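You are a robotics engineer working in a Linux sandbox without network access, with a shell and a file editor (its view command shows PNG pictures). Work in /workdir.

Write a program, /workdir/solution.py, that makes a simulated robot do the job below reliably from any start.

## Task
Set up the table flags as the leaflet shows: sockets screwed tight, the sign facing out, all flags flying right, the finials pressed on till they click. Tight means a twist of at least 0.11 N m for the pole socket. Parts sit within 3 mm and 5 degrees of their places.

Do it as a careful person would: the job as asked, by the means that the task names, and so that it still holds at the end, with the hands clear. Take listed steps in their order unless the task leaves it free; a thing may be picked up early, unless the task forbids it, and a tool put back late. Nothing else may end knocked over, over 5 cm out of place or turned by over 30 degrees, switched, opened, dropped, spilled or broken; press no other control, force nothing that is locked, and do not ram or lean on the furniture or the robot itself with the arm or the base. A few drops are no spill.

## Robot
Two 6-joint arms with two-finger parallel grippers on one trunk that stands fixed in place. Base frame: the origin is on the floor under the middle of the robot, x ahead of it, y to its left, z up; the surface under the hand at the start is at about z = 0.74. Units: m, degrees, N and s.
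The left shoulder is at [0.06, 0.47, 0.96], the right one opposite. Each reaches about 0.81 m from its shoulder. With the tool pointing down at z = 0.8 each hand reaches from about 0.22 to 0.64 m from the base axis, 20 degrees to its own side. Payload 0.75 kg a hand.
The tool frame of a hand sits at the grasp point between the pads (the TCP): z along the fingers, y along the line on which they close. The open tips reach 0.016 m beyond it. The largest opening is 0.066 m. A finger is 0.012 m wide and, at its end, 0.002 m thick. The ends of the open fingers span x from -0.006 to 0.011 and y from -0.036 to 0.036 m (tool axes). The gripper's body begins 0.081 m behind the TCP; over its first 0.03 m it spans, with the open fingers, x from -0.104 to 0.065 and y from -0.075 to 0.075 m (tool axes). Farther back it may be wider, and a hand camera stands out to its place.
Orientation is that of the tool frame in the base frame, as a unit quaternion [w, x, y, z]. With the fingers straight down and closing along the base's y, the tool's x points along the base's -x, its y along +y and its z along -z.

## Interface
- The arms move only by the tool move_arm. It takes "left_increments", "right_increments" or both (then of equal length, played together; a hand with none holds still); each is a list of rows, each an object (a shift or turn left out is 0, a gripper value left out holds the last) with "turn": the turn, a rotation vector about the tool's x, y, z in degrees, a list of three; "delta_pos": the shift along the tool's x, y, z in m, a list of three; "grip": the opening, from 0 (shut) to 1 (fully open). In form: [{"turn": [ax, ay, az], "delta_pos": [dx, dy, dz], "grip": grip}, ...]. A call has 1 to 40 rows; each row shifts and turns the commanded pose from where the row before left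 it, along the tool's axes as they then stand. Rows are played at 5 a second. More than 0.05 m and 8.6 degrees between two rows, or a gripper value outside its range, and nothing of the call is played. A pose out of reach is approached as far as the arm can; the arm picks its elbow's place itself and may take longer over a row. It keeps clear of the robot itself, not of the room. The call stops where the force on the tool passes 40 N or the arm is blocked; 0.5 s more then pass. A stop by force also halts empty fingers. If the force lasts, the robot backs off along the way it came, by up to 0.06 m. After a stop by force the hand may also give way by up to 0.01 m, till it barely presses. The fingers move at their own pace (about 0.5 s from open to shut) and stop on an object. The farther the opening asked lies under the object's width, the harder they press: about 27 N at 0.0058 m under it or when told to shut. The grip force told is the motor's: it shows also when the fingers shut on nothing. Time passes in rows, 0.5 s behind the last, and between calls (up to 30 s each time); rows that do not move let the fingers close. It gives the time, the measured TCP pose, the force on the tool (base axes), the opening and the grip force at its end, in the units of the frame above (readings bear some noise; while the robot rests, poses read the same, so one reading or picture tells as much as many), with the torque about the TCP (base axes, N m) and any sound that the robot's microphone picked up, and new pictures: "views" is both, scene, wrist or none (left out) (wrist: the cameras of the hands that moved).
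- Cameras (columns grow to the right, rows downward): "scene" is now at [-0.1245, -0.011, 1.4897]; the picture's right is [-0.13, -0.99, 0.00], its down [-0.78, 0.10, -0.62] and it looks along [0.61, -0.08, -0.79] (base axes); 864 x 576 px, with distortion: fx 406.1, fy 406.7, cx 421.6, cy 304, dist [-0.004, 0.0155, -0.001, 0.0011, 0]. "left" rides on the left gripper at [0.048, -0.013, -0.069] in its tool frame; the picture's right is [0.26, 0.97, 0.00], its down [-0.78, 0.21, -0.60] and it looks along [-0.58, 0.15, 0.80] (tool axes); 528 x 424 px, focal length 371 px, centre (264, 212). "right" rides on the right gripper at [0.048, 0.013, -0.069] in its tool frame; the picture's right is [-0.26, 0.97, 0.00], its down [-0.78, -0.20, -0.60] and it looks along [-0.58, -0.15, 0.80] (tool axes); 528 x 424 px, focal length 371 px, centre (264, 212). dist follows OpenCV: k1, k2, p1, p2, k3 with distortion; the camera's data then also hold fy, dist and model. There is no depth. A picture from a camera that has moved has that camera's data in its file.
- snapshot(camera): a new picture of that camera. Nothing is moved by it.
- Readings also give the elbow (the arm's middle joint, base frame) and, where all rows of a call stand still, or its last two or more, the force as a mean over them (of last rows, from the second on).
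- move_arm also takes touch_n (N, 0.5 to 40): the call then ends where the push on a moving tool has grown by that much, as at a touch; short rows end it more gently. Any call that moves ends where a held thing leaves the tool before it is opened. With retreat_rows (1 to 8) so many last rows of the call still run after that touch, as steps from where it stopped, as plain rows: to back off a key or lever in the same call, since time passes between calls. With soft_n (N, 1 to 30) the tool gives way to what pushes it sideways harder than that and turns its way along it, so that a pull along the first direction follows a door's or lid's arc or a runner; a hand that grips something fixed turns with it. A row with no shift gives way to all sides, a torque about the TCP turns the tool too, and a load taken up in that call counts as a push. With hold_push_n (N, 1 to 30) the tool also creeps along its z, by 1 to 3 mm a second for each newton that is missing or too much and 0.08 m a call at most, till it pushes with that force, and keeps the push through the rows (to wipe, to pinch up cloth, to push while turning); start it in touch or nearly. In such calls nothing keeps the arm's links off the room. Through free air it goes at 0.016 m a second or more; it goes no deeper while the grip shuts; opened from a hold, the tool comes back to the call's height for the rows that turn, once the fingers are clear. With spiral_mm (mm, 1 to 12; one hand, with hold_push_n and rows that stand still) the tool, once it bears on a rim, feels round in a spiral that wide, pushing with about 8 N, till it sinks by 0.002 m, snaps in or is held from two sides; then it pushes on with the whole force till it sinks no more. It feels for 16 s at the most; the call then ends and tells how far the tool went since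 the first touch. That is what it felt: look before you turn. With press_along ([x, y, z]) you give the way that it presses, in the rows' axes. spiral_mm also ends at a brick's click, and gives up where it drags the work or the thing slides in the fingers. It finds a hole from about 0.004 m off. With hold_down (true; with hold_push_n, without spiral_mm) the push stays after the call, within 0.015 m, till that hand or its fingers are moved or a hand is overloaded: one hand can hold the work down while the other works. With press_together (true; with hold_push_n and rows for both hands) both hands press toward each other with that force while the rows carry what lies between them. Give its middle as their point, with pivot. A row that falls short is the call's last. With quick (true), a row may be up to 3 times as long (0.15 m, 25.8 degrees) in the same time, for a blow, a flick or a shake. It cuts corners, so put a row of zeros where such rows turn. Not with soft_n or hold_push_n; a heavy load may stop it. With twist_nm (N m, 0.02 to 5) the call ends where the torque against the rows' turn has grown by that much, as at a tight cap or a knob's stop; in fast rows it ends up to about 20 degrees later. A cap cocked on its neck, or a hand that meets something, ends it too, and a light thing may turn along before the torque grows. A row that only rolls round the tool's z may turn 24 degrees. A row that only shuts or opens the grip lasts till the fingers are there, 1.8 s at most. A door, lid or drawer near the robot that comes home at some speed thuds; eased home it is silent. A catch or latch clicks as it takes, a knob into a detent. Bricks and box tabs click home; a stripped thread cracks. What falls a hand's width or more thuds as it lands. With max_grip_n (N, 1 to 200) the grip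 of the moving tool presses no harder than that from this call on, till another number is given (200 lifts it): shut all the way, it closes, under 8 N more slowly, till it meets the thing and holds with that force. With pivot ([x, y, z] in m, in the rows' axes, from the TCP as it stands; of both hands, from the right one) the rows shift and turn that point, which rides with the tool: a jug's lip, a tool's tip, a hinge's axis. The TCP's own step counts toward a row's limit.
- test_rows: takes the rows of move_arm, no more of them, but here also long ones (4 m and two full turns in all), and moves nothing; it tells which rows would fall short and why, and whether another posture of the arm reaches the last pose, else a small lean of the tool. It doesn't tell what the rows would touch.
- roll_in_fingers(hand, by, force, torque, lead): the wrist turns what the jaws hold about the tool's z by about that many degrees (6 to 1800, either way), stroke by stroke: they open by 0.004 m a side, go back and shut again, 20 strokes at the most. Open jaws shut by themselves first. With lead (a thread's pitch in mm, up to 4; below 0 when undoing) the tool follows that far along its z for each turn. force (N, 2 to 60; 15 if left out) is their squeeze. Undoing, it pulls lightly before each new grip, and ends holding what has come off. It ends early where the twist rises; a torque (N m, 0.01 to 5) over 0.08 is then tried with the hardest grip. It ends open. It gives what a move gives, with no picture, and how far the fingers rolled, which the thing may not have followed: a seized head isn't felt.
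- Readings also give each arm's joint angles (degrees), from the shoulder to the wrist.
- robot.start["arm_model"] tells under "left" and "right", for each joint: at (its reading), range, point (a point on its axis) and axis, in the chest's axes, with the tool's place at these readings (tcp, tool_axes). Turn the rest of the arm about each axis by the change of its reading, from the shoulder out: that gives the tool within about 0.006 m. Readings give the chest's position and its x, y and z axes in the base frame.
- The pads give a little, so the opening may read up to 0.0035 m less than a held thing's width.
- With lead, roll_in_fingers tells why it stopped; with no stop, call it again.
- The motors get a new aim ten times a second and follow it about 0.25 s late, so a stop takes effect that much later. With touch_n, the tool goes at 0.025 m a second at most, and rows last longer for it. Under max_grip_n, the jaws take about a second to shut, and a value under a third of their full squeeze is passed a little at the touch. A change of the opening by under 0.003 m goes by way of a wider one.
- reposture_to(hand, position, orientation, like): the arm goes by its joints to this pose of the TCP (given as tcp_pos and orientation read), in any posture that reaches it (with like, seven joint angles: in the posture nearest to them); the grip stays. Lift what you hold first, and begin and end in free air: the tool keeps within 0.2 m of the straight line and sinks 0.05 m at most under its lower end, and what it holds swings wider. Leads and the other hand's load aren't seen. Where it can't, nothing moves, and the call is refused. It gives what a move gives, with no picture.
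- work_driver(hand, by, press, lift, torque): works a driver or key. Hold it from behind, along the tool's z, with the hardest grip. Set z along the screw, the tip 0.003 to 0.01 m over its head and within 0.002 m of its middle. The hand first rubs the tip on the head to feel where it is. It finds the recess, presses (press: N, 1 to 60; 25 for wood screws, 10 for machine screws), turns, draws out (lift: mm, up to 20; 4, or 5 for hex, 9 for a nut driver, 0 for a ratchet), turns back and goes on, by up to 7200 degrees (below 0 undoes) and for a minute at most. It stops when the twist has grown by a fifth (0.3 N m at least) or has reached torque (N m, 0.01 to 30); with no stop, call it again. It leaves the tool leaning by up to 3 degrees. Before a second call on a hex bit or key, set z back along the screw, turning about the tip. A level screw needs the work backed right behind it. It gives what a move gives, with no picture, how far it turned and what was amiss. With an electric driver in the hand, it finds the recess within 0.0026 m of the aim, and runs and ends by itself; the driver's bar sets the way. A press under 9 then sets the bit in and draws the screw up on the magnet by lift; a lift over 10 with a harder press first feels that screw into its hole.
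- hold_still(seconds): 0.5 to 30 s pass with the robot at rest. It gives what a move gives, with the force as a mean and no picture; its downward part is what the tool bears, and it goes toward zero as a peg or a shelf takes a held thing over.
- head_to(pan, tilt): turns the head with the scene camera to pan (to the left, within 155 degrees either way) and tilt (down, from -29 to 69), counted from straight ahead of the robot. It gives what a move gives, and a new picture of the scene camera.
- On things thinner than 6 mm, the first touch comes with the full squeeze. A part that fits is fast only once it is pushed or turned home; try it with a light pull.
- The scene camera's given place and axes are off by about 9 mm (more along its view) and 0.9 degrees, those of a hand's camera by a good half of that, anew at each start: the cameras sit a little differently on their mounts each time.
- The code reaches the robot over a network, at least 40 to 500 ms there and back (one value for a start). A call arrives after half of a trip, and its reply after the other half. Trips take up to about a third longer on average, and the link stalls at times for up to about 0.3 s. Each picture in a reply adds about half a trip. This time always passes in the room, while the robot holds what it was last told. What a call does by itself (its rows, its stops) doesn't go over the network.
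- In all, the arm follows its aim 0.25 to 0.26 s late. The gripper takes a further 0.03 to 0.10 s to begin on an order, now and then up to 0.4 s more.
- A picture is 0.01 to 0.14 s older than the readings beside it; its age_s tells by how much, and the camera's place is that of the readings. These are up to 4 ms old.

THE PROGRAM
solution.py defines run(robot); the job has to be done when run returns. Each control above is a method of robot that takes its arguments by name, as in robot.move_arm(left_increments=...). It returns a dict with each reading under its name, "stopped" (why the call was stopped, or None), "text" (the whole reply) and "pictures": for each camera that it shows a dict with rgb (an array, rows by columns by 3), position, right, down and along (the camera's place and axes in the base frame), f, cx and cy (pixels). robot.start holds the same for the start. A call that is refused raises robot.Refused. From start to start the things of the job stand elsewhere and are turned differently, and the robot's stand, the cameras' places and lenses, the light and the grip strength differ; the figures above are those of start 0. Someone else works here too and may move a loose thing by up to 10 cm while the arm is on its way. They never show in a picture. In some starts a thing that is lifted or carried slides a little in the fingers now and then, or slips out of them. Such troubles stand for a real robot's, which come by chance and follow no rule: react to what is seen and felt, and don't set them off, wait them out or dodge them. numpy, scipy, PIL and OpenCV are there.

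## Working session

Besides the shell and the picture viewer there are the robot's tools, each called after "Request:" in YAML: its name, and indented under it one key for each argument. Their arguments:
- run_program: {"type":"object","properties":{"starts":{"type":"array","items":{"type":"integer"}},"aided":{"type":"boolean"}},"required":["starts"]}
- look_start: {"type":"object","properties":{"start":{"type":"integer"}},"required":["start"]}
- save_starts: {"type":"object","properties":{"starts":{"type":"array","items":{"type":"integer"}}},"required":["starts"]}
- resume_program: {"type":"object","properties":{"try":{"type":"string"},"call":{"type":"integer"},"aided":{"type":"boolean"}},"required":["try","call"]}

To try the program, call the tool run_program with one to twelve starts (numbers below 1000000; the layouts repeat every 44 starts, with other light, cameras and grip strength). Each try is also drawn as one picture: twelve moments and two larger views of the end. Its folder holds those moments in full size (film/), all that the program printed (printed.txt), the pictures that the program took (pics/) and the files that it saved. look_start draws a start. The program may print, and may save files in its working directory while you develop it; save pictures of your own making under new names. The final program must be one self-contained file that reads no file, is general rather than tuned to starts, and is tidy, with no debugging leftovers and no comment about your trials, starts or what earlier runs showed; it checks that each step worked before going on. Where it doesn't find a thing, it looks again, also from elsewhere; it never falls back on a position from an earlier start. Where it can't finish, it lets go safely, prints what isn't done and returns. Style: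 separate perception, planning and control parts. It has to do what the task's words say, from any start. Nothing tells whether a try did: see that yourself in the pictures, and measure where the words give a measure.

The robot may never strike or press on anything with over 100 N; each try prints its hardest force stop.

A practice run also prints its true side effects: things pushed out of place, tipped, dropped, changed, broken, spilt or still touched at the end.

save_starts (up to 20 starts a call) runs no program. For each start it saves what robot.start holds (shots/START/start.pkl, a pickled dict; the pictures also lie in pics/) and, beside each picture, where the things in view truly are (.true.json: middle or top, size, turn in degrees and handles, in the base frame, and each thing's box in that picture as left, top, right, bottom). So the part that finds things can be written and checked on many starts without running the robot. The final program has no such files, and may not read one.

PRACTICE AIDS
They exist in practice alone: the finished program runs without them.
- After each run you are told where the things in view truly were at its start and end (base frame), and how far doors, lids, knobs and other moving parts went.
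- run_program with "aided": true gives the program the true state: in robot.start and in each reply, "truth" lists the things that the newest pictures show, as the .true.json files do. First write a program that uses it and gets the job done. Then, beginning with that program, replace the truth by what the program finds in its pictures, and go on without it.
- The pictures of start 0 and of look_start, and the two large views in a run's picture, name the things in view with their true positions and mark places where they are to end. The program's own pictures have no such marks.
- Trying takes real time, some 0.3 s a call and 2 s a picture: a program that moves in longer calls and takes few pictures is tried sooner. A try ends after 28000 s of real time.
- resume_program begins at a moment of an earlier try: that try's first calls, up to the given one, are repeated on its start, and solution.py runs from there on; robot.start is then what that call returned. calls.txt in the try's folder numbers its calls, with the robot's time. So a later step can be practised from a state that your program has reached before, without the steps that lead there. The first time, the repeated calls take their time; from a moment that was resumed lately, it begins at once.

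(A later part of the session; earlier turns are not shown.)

```bash
cd /workdir/runs/005_start26; ls . pics film; head -c 5000 printed.txt | cut -c1-420 | tail -n +2; cat calls.txt | cut -c1-200; cd /workdir; cat > mont.py <<'E'
import sys
from PIL import Image
def mont(files,out,cols=2,scale=1.0,rot=False):
    ims=[Image.open(f).convert('RGB') if isinstance(f,str) else f for f in files]
    if rot: ims=[i.rotate(180) for i in ims]
    ims=[i.resize((int(i.width*scale),int(i.height*scale)),Image.LANCZOS) for i in ims]
    w=max(i.width for i in ims);h=max(i.height for i in ims)
    M=Image.new('RGB',(w*cols,h*((len(ims)+cols-1)//cols)))
    for k,i in enumerate(ims): M.paste(i,(k%cols*w,k//cols*h))
    M.save(out)
if __name__=='__main__':
    mont(sys.argv[5:],sys.argv[1],int(sys.argv[2]),float(sys.argv[3]),sys.argv[4]=='1')
E
python3 mont.py v/a.png 2 1.5 1 $(ls runs/005_start26/pics/*right.png | sed -n 2,5p)
```

```text
.:
calls.txt
film
film.png
pics
printed.txt
solution.py

film:
00_0s.png
01_0s.png
02_6s.png
03_6s.png
04_11s.png
05_11s.png
06_17s.png
07_17s.png
08_20s.png
09_20s.png
10_21s.png
11_21s.png

pics:
000_left.json
000_left.png
000_right.json
000_right.png
000_scene.json
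000_scene.png
002_right.json
002_right.png
003_right.json
003_right.png
004_right.json
004_right.png
005_right.json
005_right.png
007_right.json
007_right.png
008_right.json
008_right.png
009_right.json
009_right.png
010_right.json
010_right.png
013_right.json
013_right.png
014_left.json
014_left.png
015_left.json
015_left.png
018_right.json
018_right.png
018_scene.json
018_scene.png
left t 1.0 cmd [0.35 0.35 1.05] err [ 2.6 -1.6 -1.3] rot [0.  0.1 0. ] F [6.8, -4.3, 2.9] T [0.04, 0.01, 0.07] op 0.066 0.1 J [22.5, -7.9, 0.0, 101.1, 0.1, 86.9, 22.4] None
time_s: 1.0
left_tcp_pos: [0.3526, 0.3484, 1.0487]
left_orientation: [-0.001, 0.0, 1.0, 0.0]
left_ft_force: [6.8, -4.3, 2.9]
left_ft_torque: [0.04, 0.01, 0.07]
left_opening: 0.066
left_finger_force: 0.1
left_joint angles: [22.5, -7.9, 0.0, 101.1, 0.1, 86.9, 22.4]
left_elbow: [0.0741, 0.4612, 1.2648]
right_tcp_pos: [0.3459, -0.0608, 0.9699]
right_orientation: [-0.007, -0.003, 1.0, -0.011]
right_ft_force: [1.4, 2.4, 0.8]
right_ft_torque: [0.03, -0.01, 0.0]
right_opening: 0.0659
right_finger_force: 0.1
right_joint angles: [55.0, 30.8, 0.0, 62.6, 0.0, 88.1, 54.6]
right_elbow: [0.1775, -0.3048, 1.1853]
left joints allow a turn about the tool's z of: [190.0, -150.0]
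chest position: [0.0001, 0.0001, 0.96]
chest axes: [[1.0, 0.0, 0.0], [0.0, 1.0, 0.0], [0.0, 0.0, 1.0]]
head pan, tilt: [8.0, 44.0]
right t 2.2 cmd [0.58 0.12 0.96] err [-173.9 -132.7    8.9] rot [-0.5 11.9  0.2] F [-5.9, -6.4, -0.7] T [0.09, 0.01, -0.04] op 0.0659 0.1 J [53.8, 56.4, 0.0, 15.6, -2.9, 106.5, 52.7] None
right t 3.5 cmd [0.58 0.03 0.96] err [-171.7 -131.5    0.3] rot [-1.  12.1 -0.1] F [9.9, 10.0, 2.5] T [-0.01, 0.01, -0.17] op 0.0659 0.0 J [47.7, 30.7, 0.0, 64.7, -2.8, 83.5, 48.0] None
right t 4.8 cmd [ 0.58 -0.06  0.96] err [-170.9 -131.6    4.8] rot [-0.8 12.  -0.1] F [7.7, 7.0, 1.7] T [-0.09, 0.0, -0.08] op 0.0659 0.0 J [39.7, 17.5, 0.0, 84.8, -2.5, 76.0, 40.3] None
time_s: 4.8
left_tcp_pos: [0.3507, 0.3496, 1.0485]
left_orientation: [-0.001, 0.0, 1.0, -0.001]
left_ft_force: [6.1, -3.3, 1.9]
left_ft_torque: [0.05, 0.08, 0.12]
left_opening: 0.066
left_finger_force: 0.1
left_joint angles: [22.5, -8.3, 0.0, 101.6, 0.1, 86.8, 22.4]
left_elbow: [0.0722, 0.4635, 1.2653]
right_tcp_pos: [0.4091, -0.1916, 0.9648]
right_orientation: [0.026, 0.0, 1.0, -0.007]
right_ft_force: [7.7, 7.0, 1.7]
right_ft_torque: [-0.09, 0.0, -0.08]
right_opening: 0.0659
right_finger_force: 0.0
right_joint angles: [39.7, 17.5, 0.0, 84.8, -2.5, 76.0, 40.3]
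right_elbow: [0.1744, -0.3742, 1.2286]
right joints allow a turn about the tool's z of: [130.0, -210.0]
chest position: [0.0001, 0.0001, 0.96]
chest axes: [[1.0, 0.0, 0.0], [0.0, 1.0, 0.0], [0.0, 0.0, 1.0]]
head pan, tilt: [8.0, 44.0]
dict_keys(['stopped', 'text', 'time_s', 'left_tcp_pos', 'left_orientation', 'left_ft_force', 'left_ft_torque', 'left_opening', 'left_finger_force', 'left_joint angles', 'left_elbow', 'right_tcp_pos', 'right_orientation', 'right_ft_force', 'right_ft_torque', 'right_opening', 'right_finger_force', 'right_joint angles', 'right_elbow', "right joints allow a turn about the tool's z of", 
1 1.0 s move_arm
2 2.2 s move_arm
3 3.5 s move_arm
4 4.8 s move_arm
5 6.0 s move_arm
6 7.4 s move_arm
7 8.8 s move_arm
8 9.8 s move_arm
9 11.3 s move_arm
10 12.6 s move_arm
11 14.0 s move_arm
12 15.8 s move_arm
13 17.1 s move_arm
14 18.7 s move_arm
15 20.4 s move_arm
```

View /workdir/v/a.png

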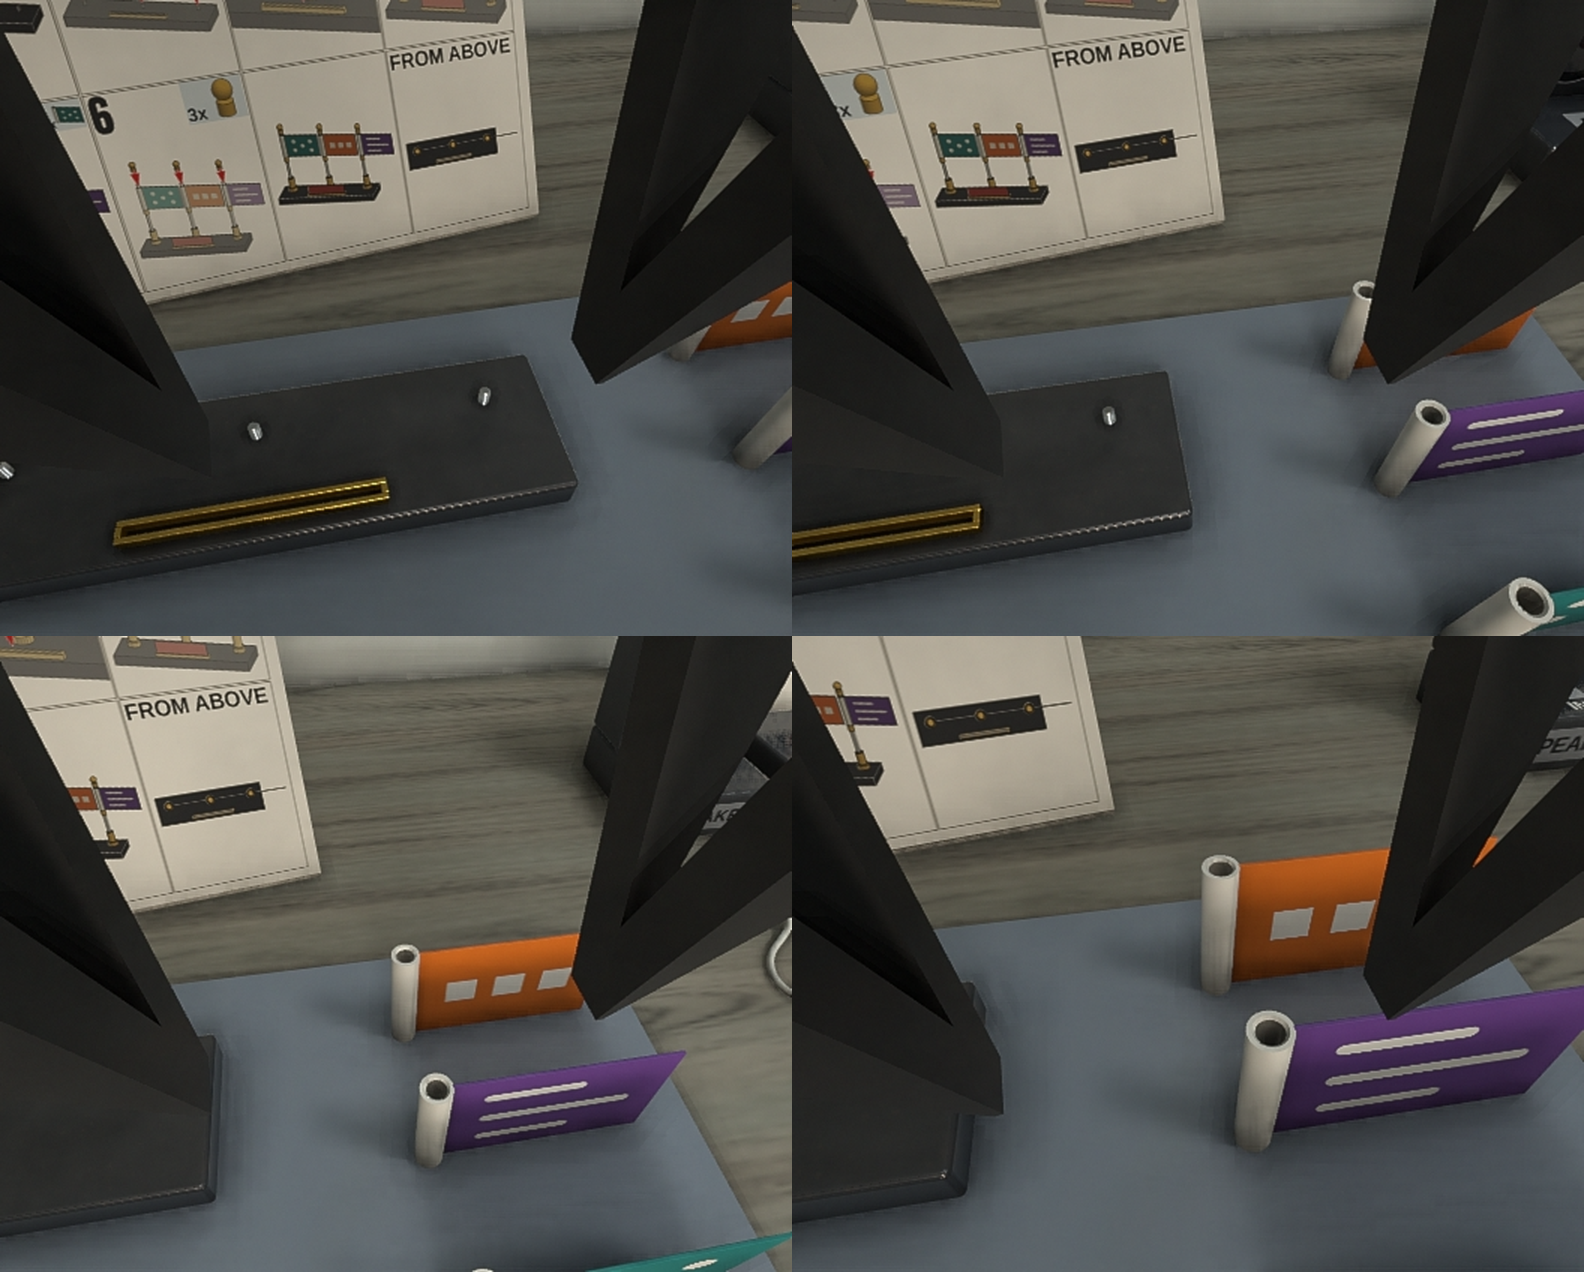

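```bash
cd /workdir; python3 mont.py v/a.png 2 1.5 1 runs/005_start26/pics/014_left.png runs/005_start26/pics/015_left.png runs/005_start26/pics/009_right.png runs/005_start26/pics/000_right.png
cat > kin.py <<'E'
import numpy as np
from scipy.spatial.transform import Rotation as Rot
class Kin:
    def __init__(s,m,chest=(0,0,0.96)):
        s.idx=[0,1,3,4,5,6]
        s.at=np.array(m['at'])[s.idx]; s.rng=np.array(m['range'])[s.idx]
        s.pt=np.array(m['point'])[s.idx]+chest; s.ax=np.array(m['axis'])[s.idx]
        s.ax/=np.linalg.norm(s.ax,axis=1)[:,None]
        s.tcp=np.array(m['tcp'])+chest; s.R=np.array(m['tool_axes']).T
    def fk(s,q):
        R=np.eye(3);t=np.zeros(3);pts=[];axs=[]
        for i in range(6):
            pts.append(R@s.pt[i]+t);axs.append(R@s.ax[i])
            Q=Rot.from_rotvec(s.ax[i]*np.radians(q[i]-s.at[i])).as_matrix()
            t=t+R@(s.pt[i]-Q@s.pt[i]);R=R@Q
        return R@s.tcp+t,R@s.R,np.array(pts),np.array(axs)
E
python3 -c "
import pickle,numpy as np
from kin import *
np.set_printoptions(precision=4,suppress=True)
for s in (0,5):
  d=pickle.load(open(f'shots/{s}/start.pkl','rb'))
  for side in ('left','right'):
    k=Kin(d['arm_model'][side]); p,R,pts,axs=k.fk(np.zeros(6)); print(side,p,R,pts,axs,sep='\n')
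" | head -48
```

```text
left
[0.1196 0.47   1.7597]
[[ 1.      0.0009 -0.0008]
 [-0.0008  1.      0.    ]
 [ 0.0008 -0.0001  1.    ]]
[[0.06   0.47   0.9119]
 [0.06   0.47   0.96  ]
 [0.1196 0.47   1.26  ]
 [0.1196 0.47   1.46  ]
 [0.1196 0.4699 1.56  ]
 [0.1196 0.47   1.6647]]
[[ 0.      0.     -1.    ]
 [ 0.0001  1.      0.    ]
 [ 0.0001  1.     -0.    ]
 [-0.0001  0.     -1.    ]
 [ 0.0001  1.      0.    ]
 [-0.     -0.     -1.    ]]
right
[ 0.1194 -0.47    1.7597]
[[ 1.     -0.0007 -0.0007]
 [ 0.0007  1.      0.    ]
 [ 0.0007  0.0001  1.    ]]
[[ 0.06   -0.47    0.912 ]
 [ 0.06   -0.47    0.96  ]
 [ 0.1196 -0.47    1.26  ]
 [ 0.1195 -0.47    1.46  ]
 [ 0.1196 -0.4701  1.56  ]
 [ 0.1195 -0.47    1.6647]]
[[ 0.      0.      1.    ]
 [ 0.0001  1.      0.    ]
 [ 0.0001  1.      0.    ]
 [ 0.0001 -0.      1.    ]
 [ 0.0001  1.      0.    ]
 [ 0.0001  0.      1.    ]]
left
[0.1196 0.47   1.7597]
[[ 1.      0.0009 -0.0007]
 [-0.001   1.     -0.    ]
 [ 0.0007  0.      1.    ]]
[[0.06   0.47   0.912 ]
 [0.06   0.47   0.96  ]
 [0.1196 0.47   1.26  ]
 [0.1195 0.47   1.46  ]
 [0.1196 0.47   1.56  ]
 [0.1197 0.47   1.6647]]
[[ 0.      0.     -1.    ]
 [ 0.0001  1.      0.    ]
 [ 0.0001  1.     -0.    ]
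```

View /workdir/v/a.png

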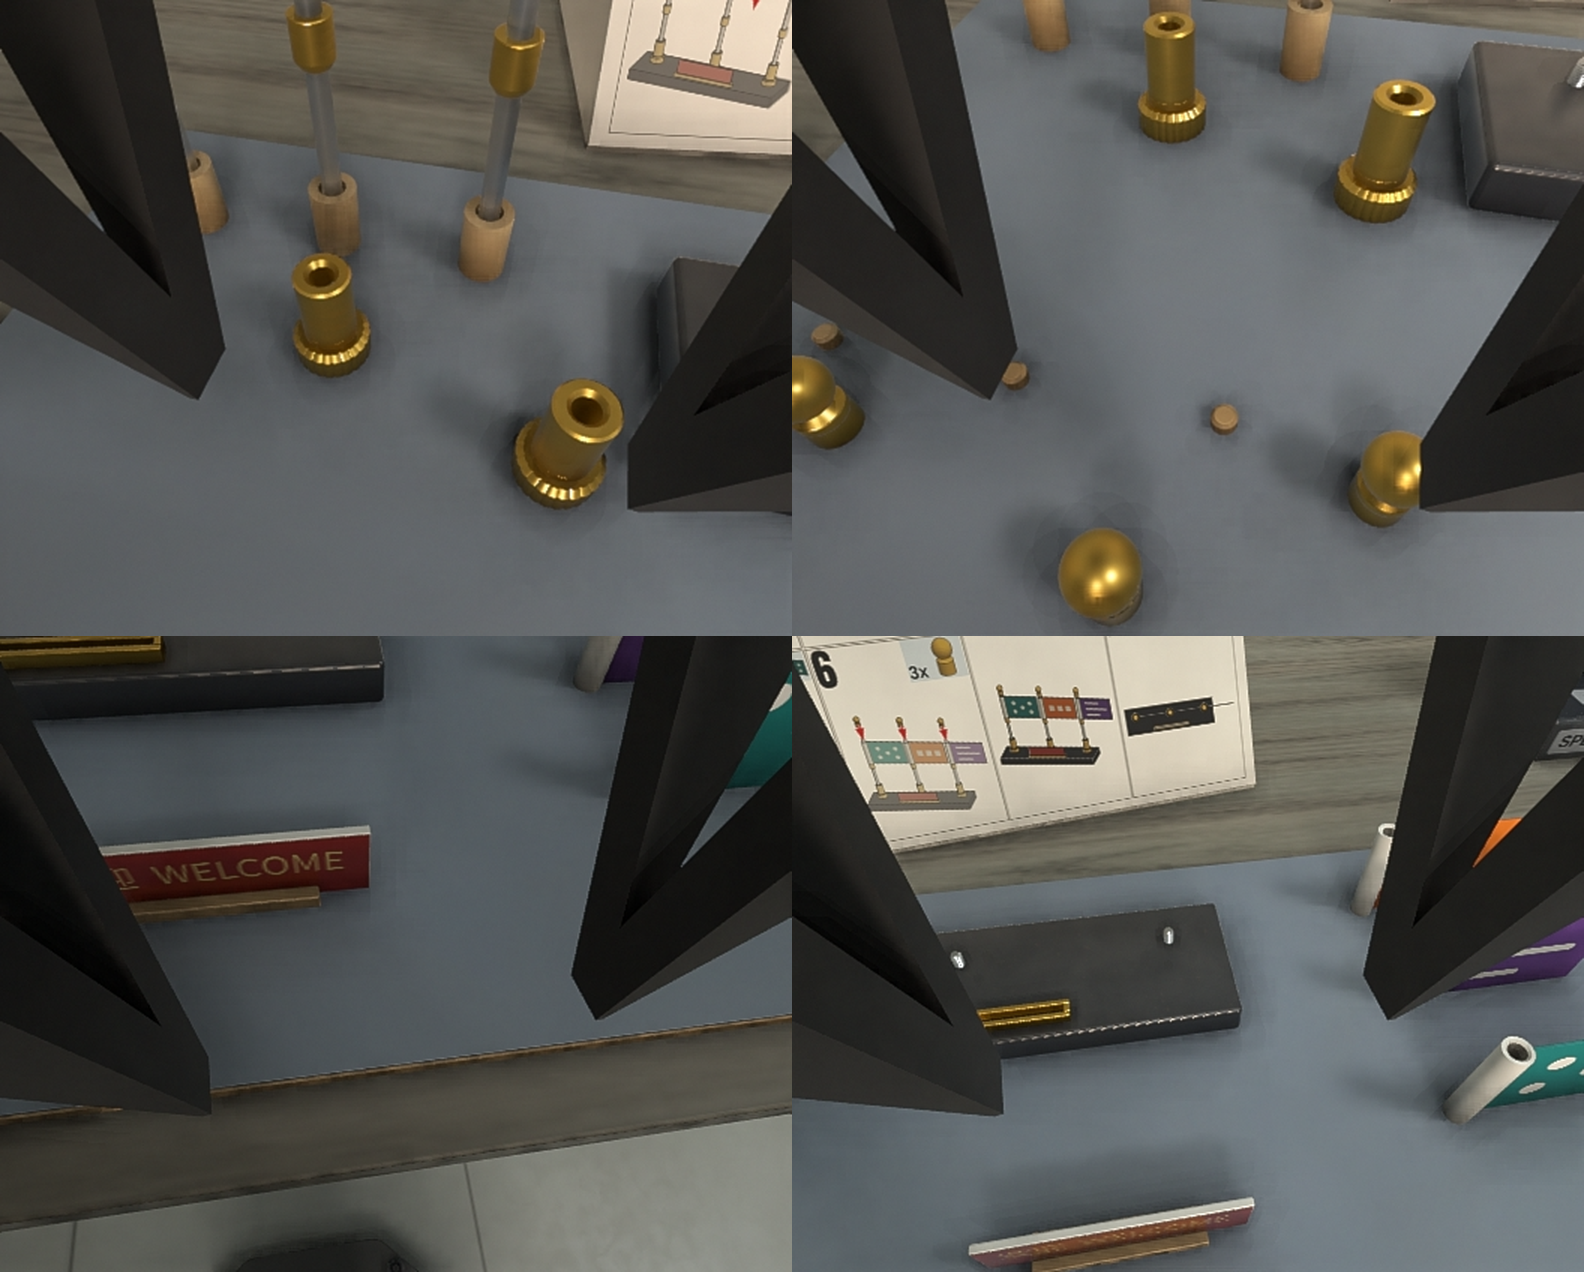

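```bash
cd /workdir; cat > base.py <<'E'
import numpy as np, time, pickle
from scipy.spatial.transform import Rotation as Rot
np.set_printoptions(precision=4, suppress=True, linewidth=200)
def q2R(q): return Rot.from_quat([q[1],q[2],q[3],q[0]]).as_matrix()
def R2q(R):
    x,y,z,w=Rot.from_matrix(R).as_quat(); return [float(w),float(x),float(y),float(z)]
DOWN=np.diag([-1.,1.,-1.])
def Rz(a):
    c,s=np.cos(np.radians(a)),np.sin(np.radians(a)); return np.array([[c,-s,0],[s,c,0],[0,0,1.]])
def Ry(a):
    c,s=np.cos(np.radians(a)),np.sin(np.radians(a)); return np.array([[c,0,s],[0,1.,0],[-s,0,c]])
def Rx(a):
    c,s=np.cos(np.radians(a)),np.sin(np.radians(a)); return np.array([[1.,0,0],[0,c,-s],[0,s,c]])
def ori(yaw=0,pitch=0,roll=0): return Rz(yaw)@Ry(-pitch)@DOWN@Rz(roll)
SH={'left':np.array([0.06,0.47,0.96]),'right':np.array([0.06,-0.47,0.96])}
SG={'left':-1,'right':1}
LO=np.array([-175,-104,2,-175,-105,-175]);HI=np.array([175,70,178,175,126,175])
def fk(side,q):
    s=SG[side];R=Rz(s*q[0])@Ry(q[1]);p=SH[side]+R@[0.0596,0,0.3]
    R=R@Ry(q[2]);p=p+R@[0,0,0.3];R=R@Rz(s*q[3])@Ry(q[4])@Rz(s*q[5])
    return p+R@[0,0,0.1997],R
def ik(side,p,R):
    s=SG[side];w=np.array(p)-0.1997*R[:,2]-SH[side]
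    az=np.degrees(np.arctan2(w[1],w[0]));r=np.hypot(w[0],w[1]);d=np.linalg.norm(w)
    a=np.hypot(0.0596,0.3);off=np.degrees(np.arctan2(0.0596,0.3))
    c=(d*d-a*a-0.09)/(2*a*0.3)
    if abs(c)>1: return None
    e=np.degrees(np.arccos(c))
    q2=np.degrees(np.arctan2(r,w[2])-np.arctan2(0.3*np.sin(np.radians(e)),a+0.3*c))-off
    q4=e+off
    M=(Rz(az)@Ry(q2+q4)).T@R
    b=np.degrees(np.arccos(np.clip(M[2,2],-1,1)));a5=np.degrees(np.arctan2(M[1,2],M[0,2]));a7=np.degrees(np.arctan2(M[2,1],-M[2,0]))
    q=np.array([s*az,q2,q4,s*a5,b,s*a7])
    return q if np.all(q>=LO) and np.all(q<=HI) else None
def azim(side,p): return np.degrees(np.arctan2(p[1]-SH[side][1],p[0]-SH[side][0]))
LOG=[]
def save(): pickle.dump(LOG,open('log.pkl','wb'))
class Arm:
    def __init__(s,robot,side):
        s.robot=robot; s.side=side; s.last=robot.start; s.verbose=True
        s.p,s.R=s.read()
    def read(s,r=None):
        r=r or s.last
        return np.array(r[s.side+'_tcp_pos']),q2R(r[s.side+'_orientation'])
    def rows(s,p,R,step=0.04,ang=8.0,grip=None):
        p=np.array(p,float)
        rv=Rot.from_matrix(s.R.T@R).as_rotvec()
        n=int(max(1,np.ceil(np.linalg.norm(p-s.p)/step),np.ceil(np.degrees(np.linalg.norm(rv))/ang)))
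        out=[];Rc=s.R.copy();d=(p-s.p)/n
        for i in range(n):
            row={'delta_pos':(Rc.T@d).tolist(),'turn':np.degrees(rv/n).tolist()}
            if grip is not None: row['grip']=grip
            out.append(row);Rc=Rc@Rot.from_rotvec(rv/n).as_matrix()
        s.p=p;s.R=R
        return out
    def go(s,p,R=None,step=0.04,ang=8.0,grip=None,hold=0,**kw):
        R=s.R if R is None else R
        if ik(s.side,p,R) is None: print('UNREACHABLE',p); return s.last
        rows=s.rows(p,R,step,ang,grip)+[{}]*hold
        while len(rows)>40:
            s.send(rows[:40]); rows=rows[40:]
        return s.send(rows,**kw)
    def send(s,rows,**kw):
        r=s.robot.move_arm(**{s.side+'_increments':rows},**kw); return s.got(r)
    def got(s,r):
        s.last=r; LOG.append((s.side,s.p.copy(),s.R.copy(),r))
        if s.verbose: s.report()
        return r
    def report(s):
        r=s.last;p,R=s.read()
        print(len(LOG),s.side[0],'t',r['time_s'],'p',p,'err',((p-s.p)*1000).round(1),'rot',np.degrees(Rot.from_matrix(R@s.R.T).as_rotvec()).round(1),'F',r[s.side+'_ft_force'],'T',r[s.side+'_ft_torque'],'op',r[s.side+'_opening'],r[s.side+'_finger_force'],r['stopped'] or '',extra(r))
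def extra(r):
    return ' | '.join(l for l in r['text'].split('\n') if not l.startswith(('time_s','left_','right_','chest','head pan','left joints allow','right joints allow','pictures')))
E
cat > solution.py <<'E'
import sys; sys.path.insert(0,'/workdir')
from base import *
def run(robot):
    L=Arm(robot,'left');R=Arm(robot,'right')
    B=np.array([t for t in robot.start['truth'] if t['name']=='flag board'][0]['centre']);B[2]=0
    def look(A,pt,dist,yaw,pitch,**kw):
        Rt=ori(yaw,pitch); cam=np.array([0.048,0.013*SG[A.side],-0.069]); al=np.array([-0.58,-0.15*SG[A.side],0.8])
        p=np.array(pt)-Rt@(cam+al*dist)
        return A.go(p,Rt,views='wrist',hold=1,**kw)
    L.go([0.3,0.35,1.05],ori(0))
    for y in (0.1,0.0,-0.1):
        look(R,[0.66,y-0.04,0.93],0.2,15,45)
    look(R,[0.66,0.05,0.83],0.2,15,35)
    look(R,[0.66,-0.1,0.83],0.2,15,35)
    for (dx,dy,d,yaw,pitch) in [(0.06,0,0.3,40,0),(0.06,0,0.2,40,10),(0.06,0,0.14,40,10),(0.06,-0.1,0.14,40,0),(0.06,-0.1,0.2,0,0),(0.06,-0.1,0.2,70,10),(0.06,-0.1,0.25,20,25),(0.06,-0.05,0.3,10,-10),(-0.085,-0.08,0.15,0,0),(-0.085,-0.08,0.15,80,0),(-0.085,-0.08,0.25,40,0)]:
        look(R,B+[dx,dy,0.77],d,yaw,pitch)
    for (dx,dy,d,yaw,pitch) in [(0.0,-0.28,0.25,10,0),(-0.05,-0.28,0.16,0,10),(0.025,-0.28,0.16,40,-15)]:
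        look(R,B+[dx,dy,0.81],d,yaw,pitch)
    R.go([0.35,-0.3,1.0],ori(0))
    for (dx,dy,dz,d,yaw,pitch) in [(0.06,0,0.77,0.3,-40,0),(0.06,0.05,0.77,0.2,-40,10),(0.06,0.12,0.77,0.14,-40,10),(0.06,0.12,0.77,0.25,-20,0),(0.1,0.23,0.84,0.25,-40,30),(0.1,0.23,0.87,0.16,-40,40),(0.1,0.23,0.8,0.2,-30,20),(-0.05,0.25,0.77,0.25,-30,0),(-0.08,0.22,0.77,0.14,-40,10)]:
        look(L,B+[dx,dy,dz],d,yaw,pitch)
    L.go([0.35,0.3,1.0],ori(0))
    R.go(B+[0.06,-0.2,0.9],ori(30,0),grip=0)
    R.go(B+[0.06,-0.185,0.775],ori(30,0),grip=0,views='wrist')
    R.go(B+[0.06,-0.14,0.775],ori(30,0),grip=0,step=0.003,touch_n=15,views='both')
    R.p,R.R=R.read()
    R.go(B+[0.06,-0.2,0.8]);R.go(B+[0.0,-0.2,0.95],views='both')
    save()
E
```

```text
(no output)
```

Request:
run_program:
  starts: [7]
  aided: true

```text
start 7: the program ran to its end; ended at 60 s after 34 calls; force stops 0; side effects: none; picture: runs/006_start7/film.png
truly, at the start (base frame, m): flag pole middle [0.488, 0.23, 0.839], turned -90.0 degrees; teal flag middle [0.338, -0.317, 0.784], turned -90.0 degrees; flag pole middle [0.488, 0.292, 0.839], turned -90.0 degrees; orange flag middle [0.488, -0.317, 0.784], turned -90.0 degrees; flag pole middle [0.488, 0.354, 0.839], turned -90.0 degrees; purple flag middle [0.413, -0.317, 0.784], turned -90.0 degrees; welcome sign middle [0.303, -0.08, 0.766], turned -90.0 degrees; pole socket middle [0.389, 0.208, 0.77], turned -34.0 degrees; ball finial middle [0.299, 0.206, 0.763], turned -172.0 degrees; pole socket middle [0.429, 0.273, 0.77], turned -104.0 degrees; ball finial middle [0.253, 0.255, 0.763], turned -18.0 degrees; pole socket middle [0.354, 0.387, 0.77], turned -91.0 degrees; ball finial middle [0.264, 0.334, 0.763], turned 109.0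 degrees; flag board middle [0.388, 0.0, 0.759], turned -90.0 degrees; flag plinth middle [0.448, 0.0, 0.765], turned -90.0 degrees
truly, at the end (base frame, m): flag pole middle [0.488, 0.23, 0.839], turned -90.0 degrees; teal flag middle [0.338, -0.317, 0.784], turned -90.0 degrees; flag pole middle [0.488, 0.292, 0.839], turned -90.0 degrees; orange flag middle [0.488, -0.317, 0.784], turned -90.0 degrees; flag pole middle [0.488, 0.354, 0.839], turned -90.0 degrees; purple flag middle [0.413, -0.317, 0.784], turned -90.0 degrees; welcome sign middle [0.303, -0.08, 0.766], turned -90.0 degrees; pole socket middle [0.389, 0.208, 0.77], turned -34.0 degrees; ball finial middle [0.299, 0.206, 0.763], turned -172.0 degrees; pole socket middle [0.429, 0.273, 0.77], turned -104.0 degrees; ball finial middle [0.253, 0.255, 0.763], turned -18.0 degrees; pole socket middle [0.354, 0.387, 0.77], turned -91.0 degrees; ball finial middle [0.264, 0.334, 0.763], turned 109.0 degrees; flag plinth middle [0.448, 0.0, 0.765], turned -90.0 degrees; flag board middle [0.388, 0.0, 0.759], turned -90.0 degrees; flag leaflet middle [0.715, 0.039, 0.873], turned -77.0 degrees
.0 p [ 0.3528 -0.2995  0.9968] err [ 2.8  0.5 -3.2] rot [0.6 0.5 0.5] F [7.4, 4.5, 1.4] T [0.04, 0.06, 0.07] op 0.066 0.2  
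20 l t 37.4 p [0.3312 0.0598 0.9424] err [0.3 3.3 1.4] rot [ 0.4 -0.2  0.6] F [-5.9, 9.4, -1.8] T [-0.05, -0.05, 0.12] op 0.0662 0.0  
21 l t 38.9 p [0.3739 0.088  0.8532] err [ 0.2 -2.2  5.4] rot [ 0.1 -0.3  0.2] F [1.6, -2.0, 2.6] T [0.07, 0.13, 0.06] op 0.0662 0.0  
22 l t 40.1 p [0.415  0.1377 0.8125] err [ 2.9 -2.   5.9] rot [ 0.  -0.5  0.4] F [0.8, -0.9, 3.1] T [0.12, 0.08, 0.08] op 0.0662 0.0  
23 l t 41.5 p [0.3501 0.1335 0.8915] err [ 1.6  3.3 -9.5] rot [ 1.2  0.5 -0. ] F [0.4, -0.1, -4.4] T [-0.06, -0.12, -0.12] op 0.0662 0.0  
24 l t 43.4 p [0.3581 0.3036 0.9064] err [ 0.4 -3.7  1.5] rot [-0.1  0.3 -0.3] F [5.7, -3.1, -1.9] T [0.03, 0.07, -0.1] op 0.0662 0.1  
25 l t 44.9 p [0.4224 0.2665 0.888 ] err [-3.2 -1.5  1.6] rot [-0.3  0.4  0. ] F [-4.8, 3.3, 1.5] T [0.02, 0.05, -0.09] op 0.0662 0.1  
26 l t 46.4 p [0.3966 0.2646 0.8639] err [-0.6  1.8  1.6] rot [-0.   0.1  0.2] F [-5.6, 4.8, 0.6] T [-0.04, -0.07, -0.05] op 0.0662 0.1  
27 l t 48.2 p [0.2456 0.278  0.9029] err [3.9 0.7 1.9] rot [ 0.2 -0.4 -0.1] F [4.6, -4.6, -1.4] T [-0.01, -0.11, -0.11] op 0.0662 0.1  
28 l t 49.7 p [0.2781 0.2381 0.8123] err [ 6.  -1.6  5.7] rot [-0.5 -0.7  0.7] F [1.7, -1.0, 3.5] T [0.05, 0.13, 0.17] op 0.0662 0.0  
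29 l t 51.5 p [0.3483 0.2999 0.998 ] err [-1.7 -0.1 -2. ] rot [ 0.1  0.3 -0.7] F [-4.5, 3.5, -2.6] T [-0.01, -0.01, -0.09] op 0.0662 0.0  
30 r t 53.1 p [ 0.4457 -0.2033  0.9   ] err [-2.3 -3.3  0. ] rot [ 0.5  0.5 -0.8] F [-8.5, -5.8, -1.4] T [0.02, -0.1, -0.07] op 0.0 20.1  
31 r t 54.5 p [ 0.4507 -0.1829  0.7798] err [2.7 2.1 4.8] rot [ 0.7 -0.   0. ] F [-0.8, -0.1, 2.6] T [-0.08, -0.01, 0.12] op 0.0 19.4  
32 r t 57.2 p [ 0.4485 -0.1661  0.777 ] err [  0.5 -26.1   2. ] rot [ 0.   0.7 -0.3] F [4.7, 4.4, 3.0] T [-0.14, 0.08, -0.08] op 0.0 19.8 stopped in row 10 (right hand): the force on the tool changed by as much as was asked; the commanded pose now lies on the row's line, as far along as the tool got stopped in row 10 (right hand): the force on the tool changed by as much as was asked; the commanded pose now lies on the row's line, as far along as the tool got
33 r t 58.3 p [ 0.445  -0.1986  0.7905] err [-3.   1.4 -9.5] rot [0.1 0.3 0.1] F [8.6, 7.0, -3.6] T [-0.04, 0.08, -0.1] op 0.0 20.0  
34 r t 59.9 p [ 0.3858 -0.203   0.9399] err [ -2.2  -3.  -10.1] rot [-0.   0.1  0.5] F [4.5, 3.0, -2.0] T [0.1, -0.02, 0.09] op 0.0 20.2
```

```bash
cd /workdir; cd runs/006_start7; ls pics/*.png | xargs -n1 basename | tr '\n' ' '; ls; grep -c UNREACH printed.txt; cd ../..; python3 mont.py v/a.png 2 1.5 1 runs/006_start7/pics/00[2-5]_right.png
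```

```text
000_left.png 000_right.png 000_scene.png 002_right.png 003_right.png 005_right.png 006_right.png 007_right.png 008_right.png 010_right.png 011_right.png 012_right.png 014_right.png 015_right.png 016_right.png 018_right.png 019_right.png 020_right.png 022_right.png 023_right.png 026_left.png 027_left.png 028_left.png 030_left.png 031_left.png 032_left.png 033_left.png 035_left.png 036_left.png 040_right.png 041_right.png 041_scene.png 043_right.png 043_scene.png calls.txt
film
film.png
log.pkl
pics
printed.txt
solution.py
2
```

View /workdir/v/a.png

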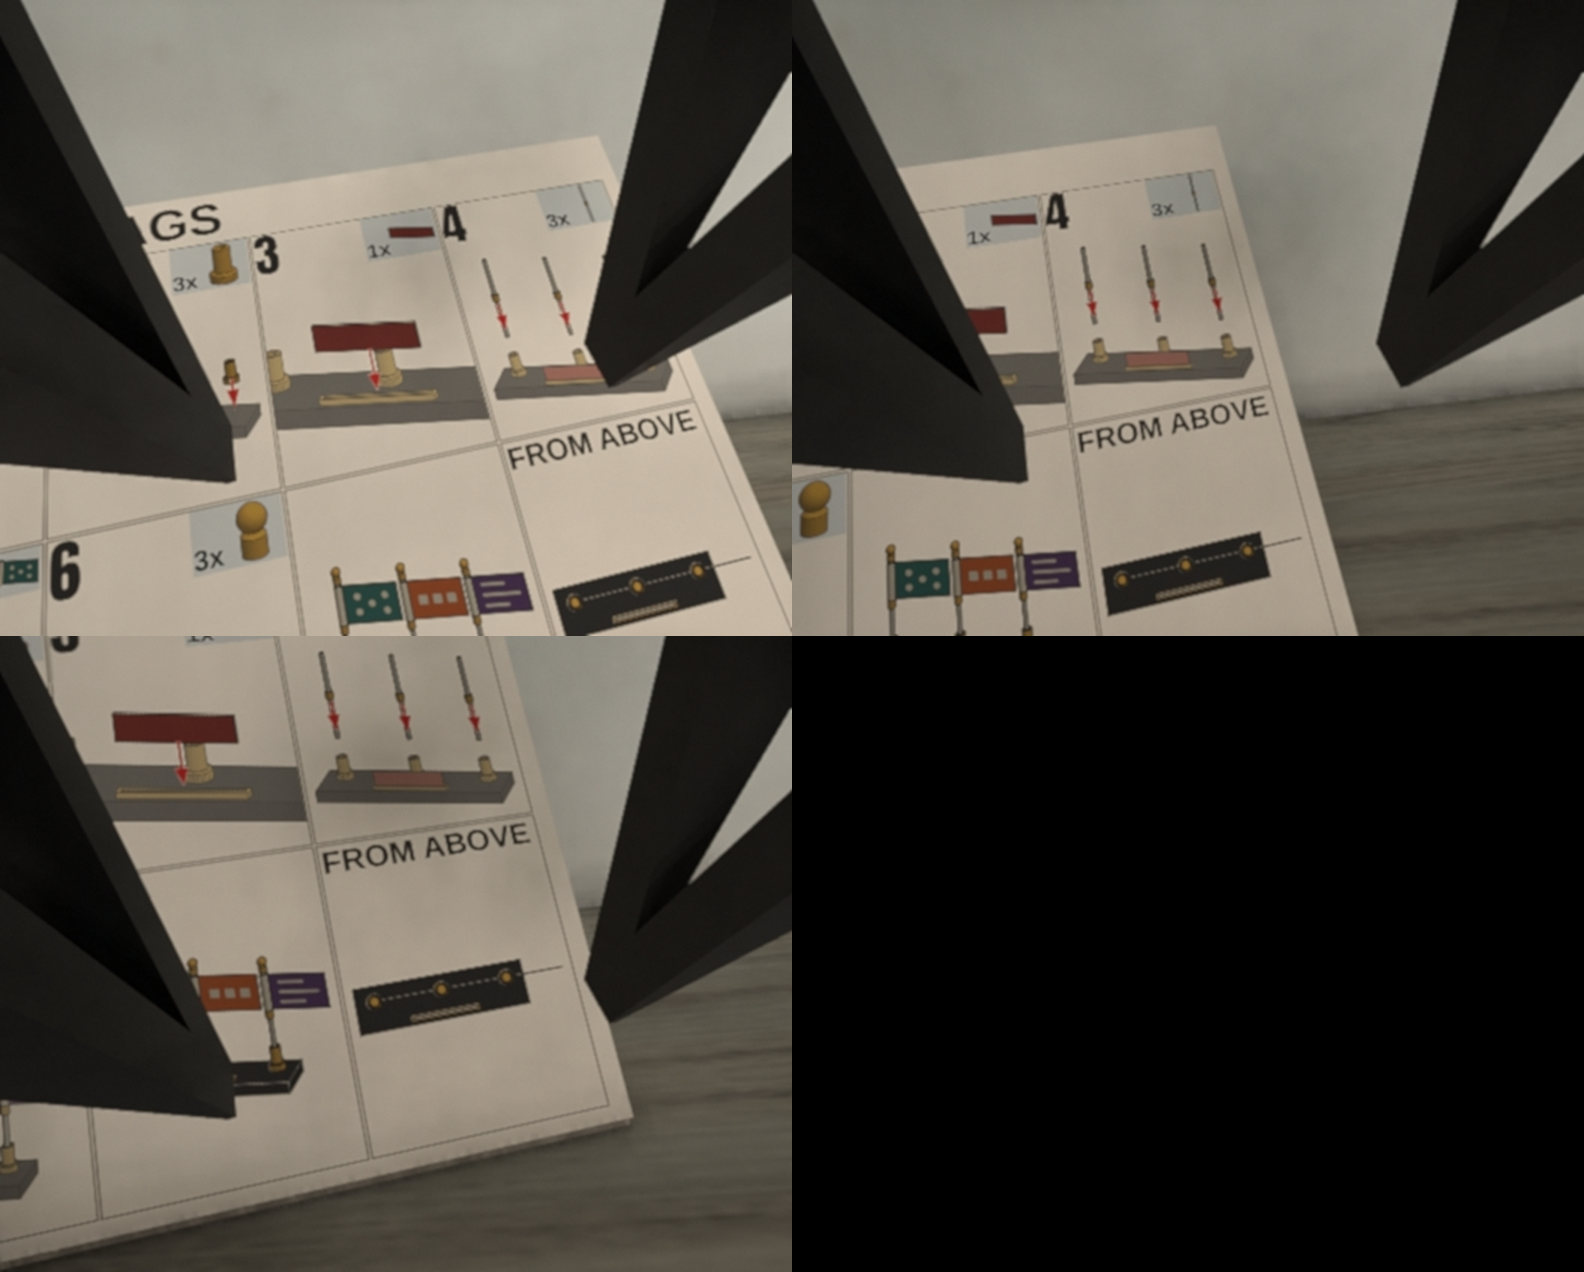

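```bash
cd /workdir; P=runs/006_start7/pics; python3 mont.py v/a.png 3 1.2 1 $P/006_right.png $P/008_right.png $P/012_right.png $P/016_right.png $P/022_right.png $P/028_left.png $P/031_left.png $P/032_left.png $P/036_left.png; python3 -c "
from PIL import Image
im=Image.open('runs/006_start7/film.png'); print(im.size)"
```

```text
(1280, 1000)
```

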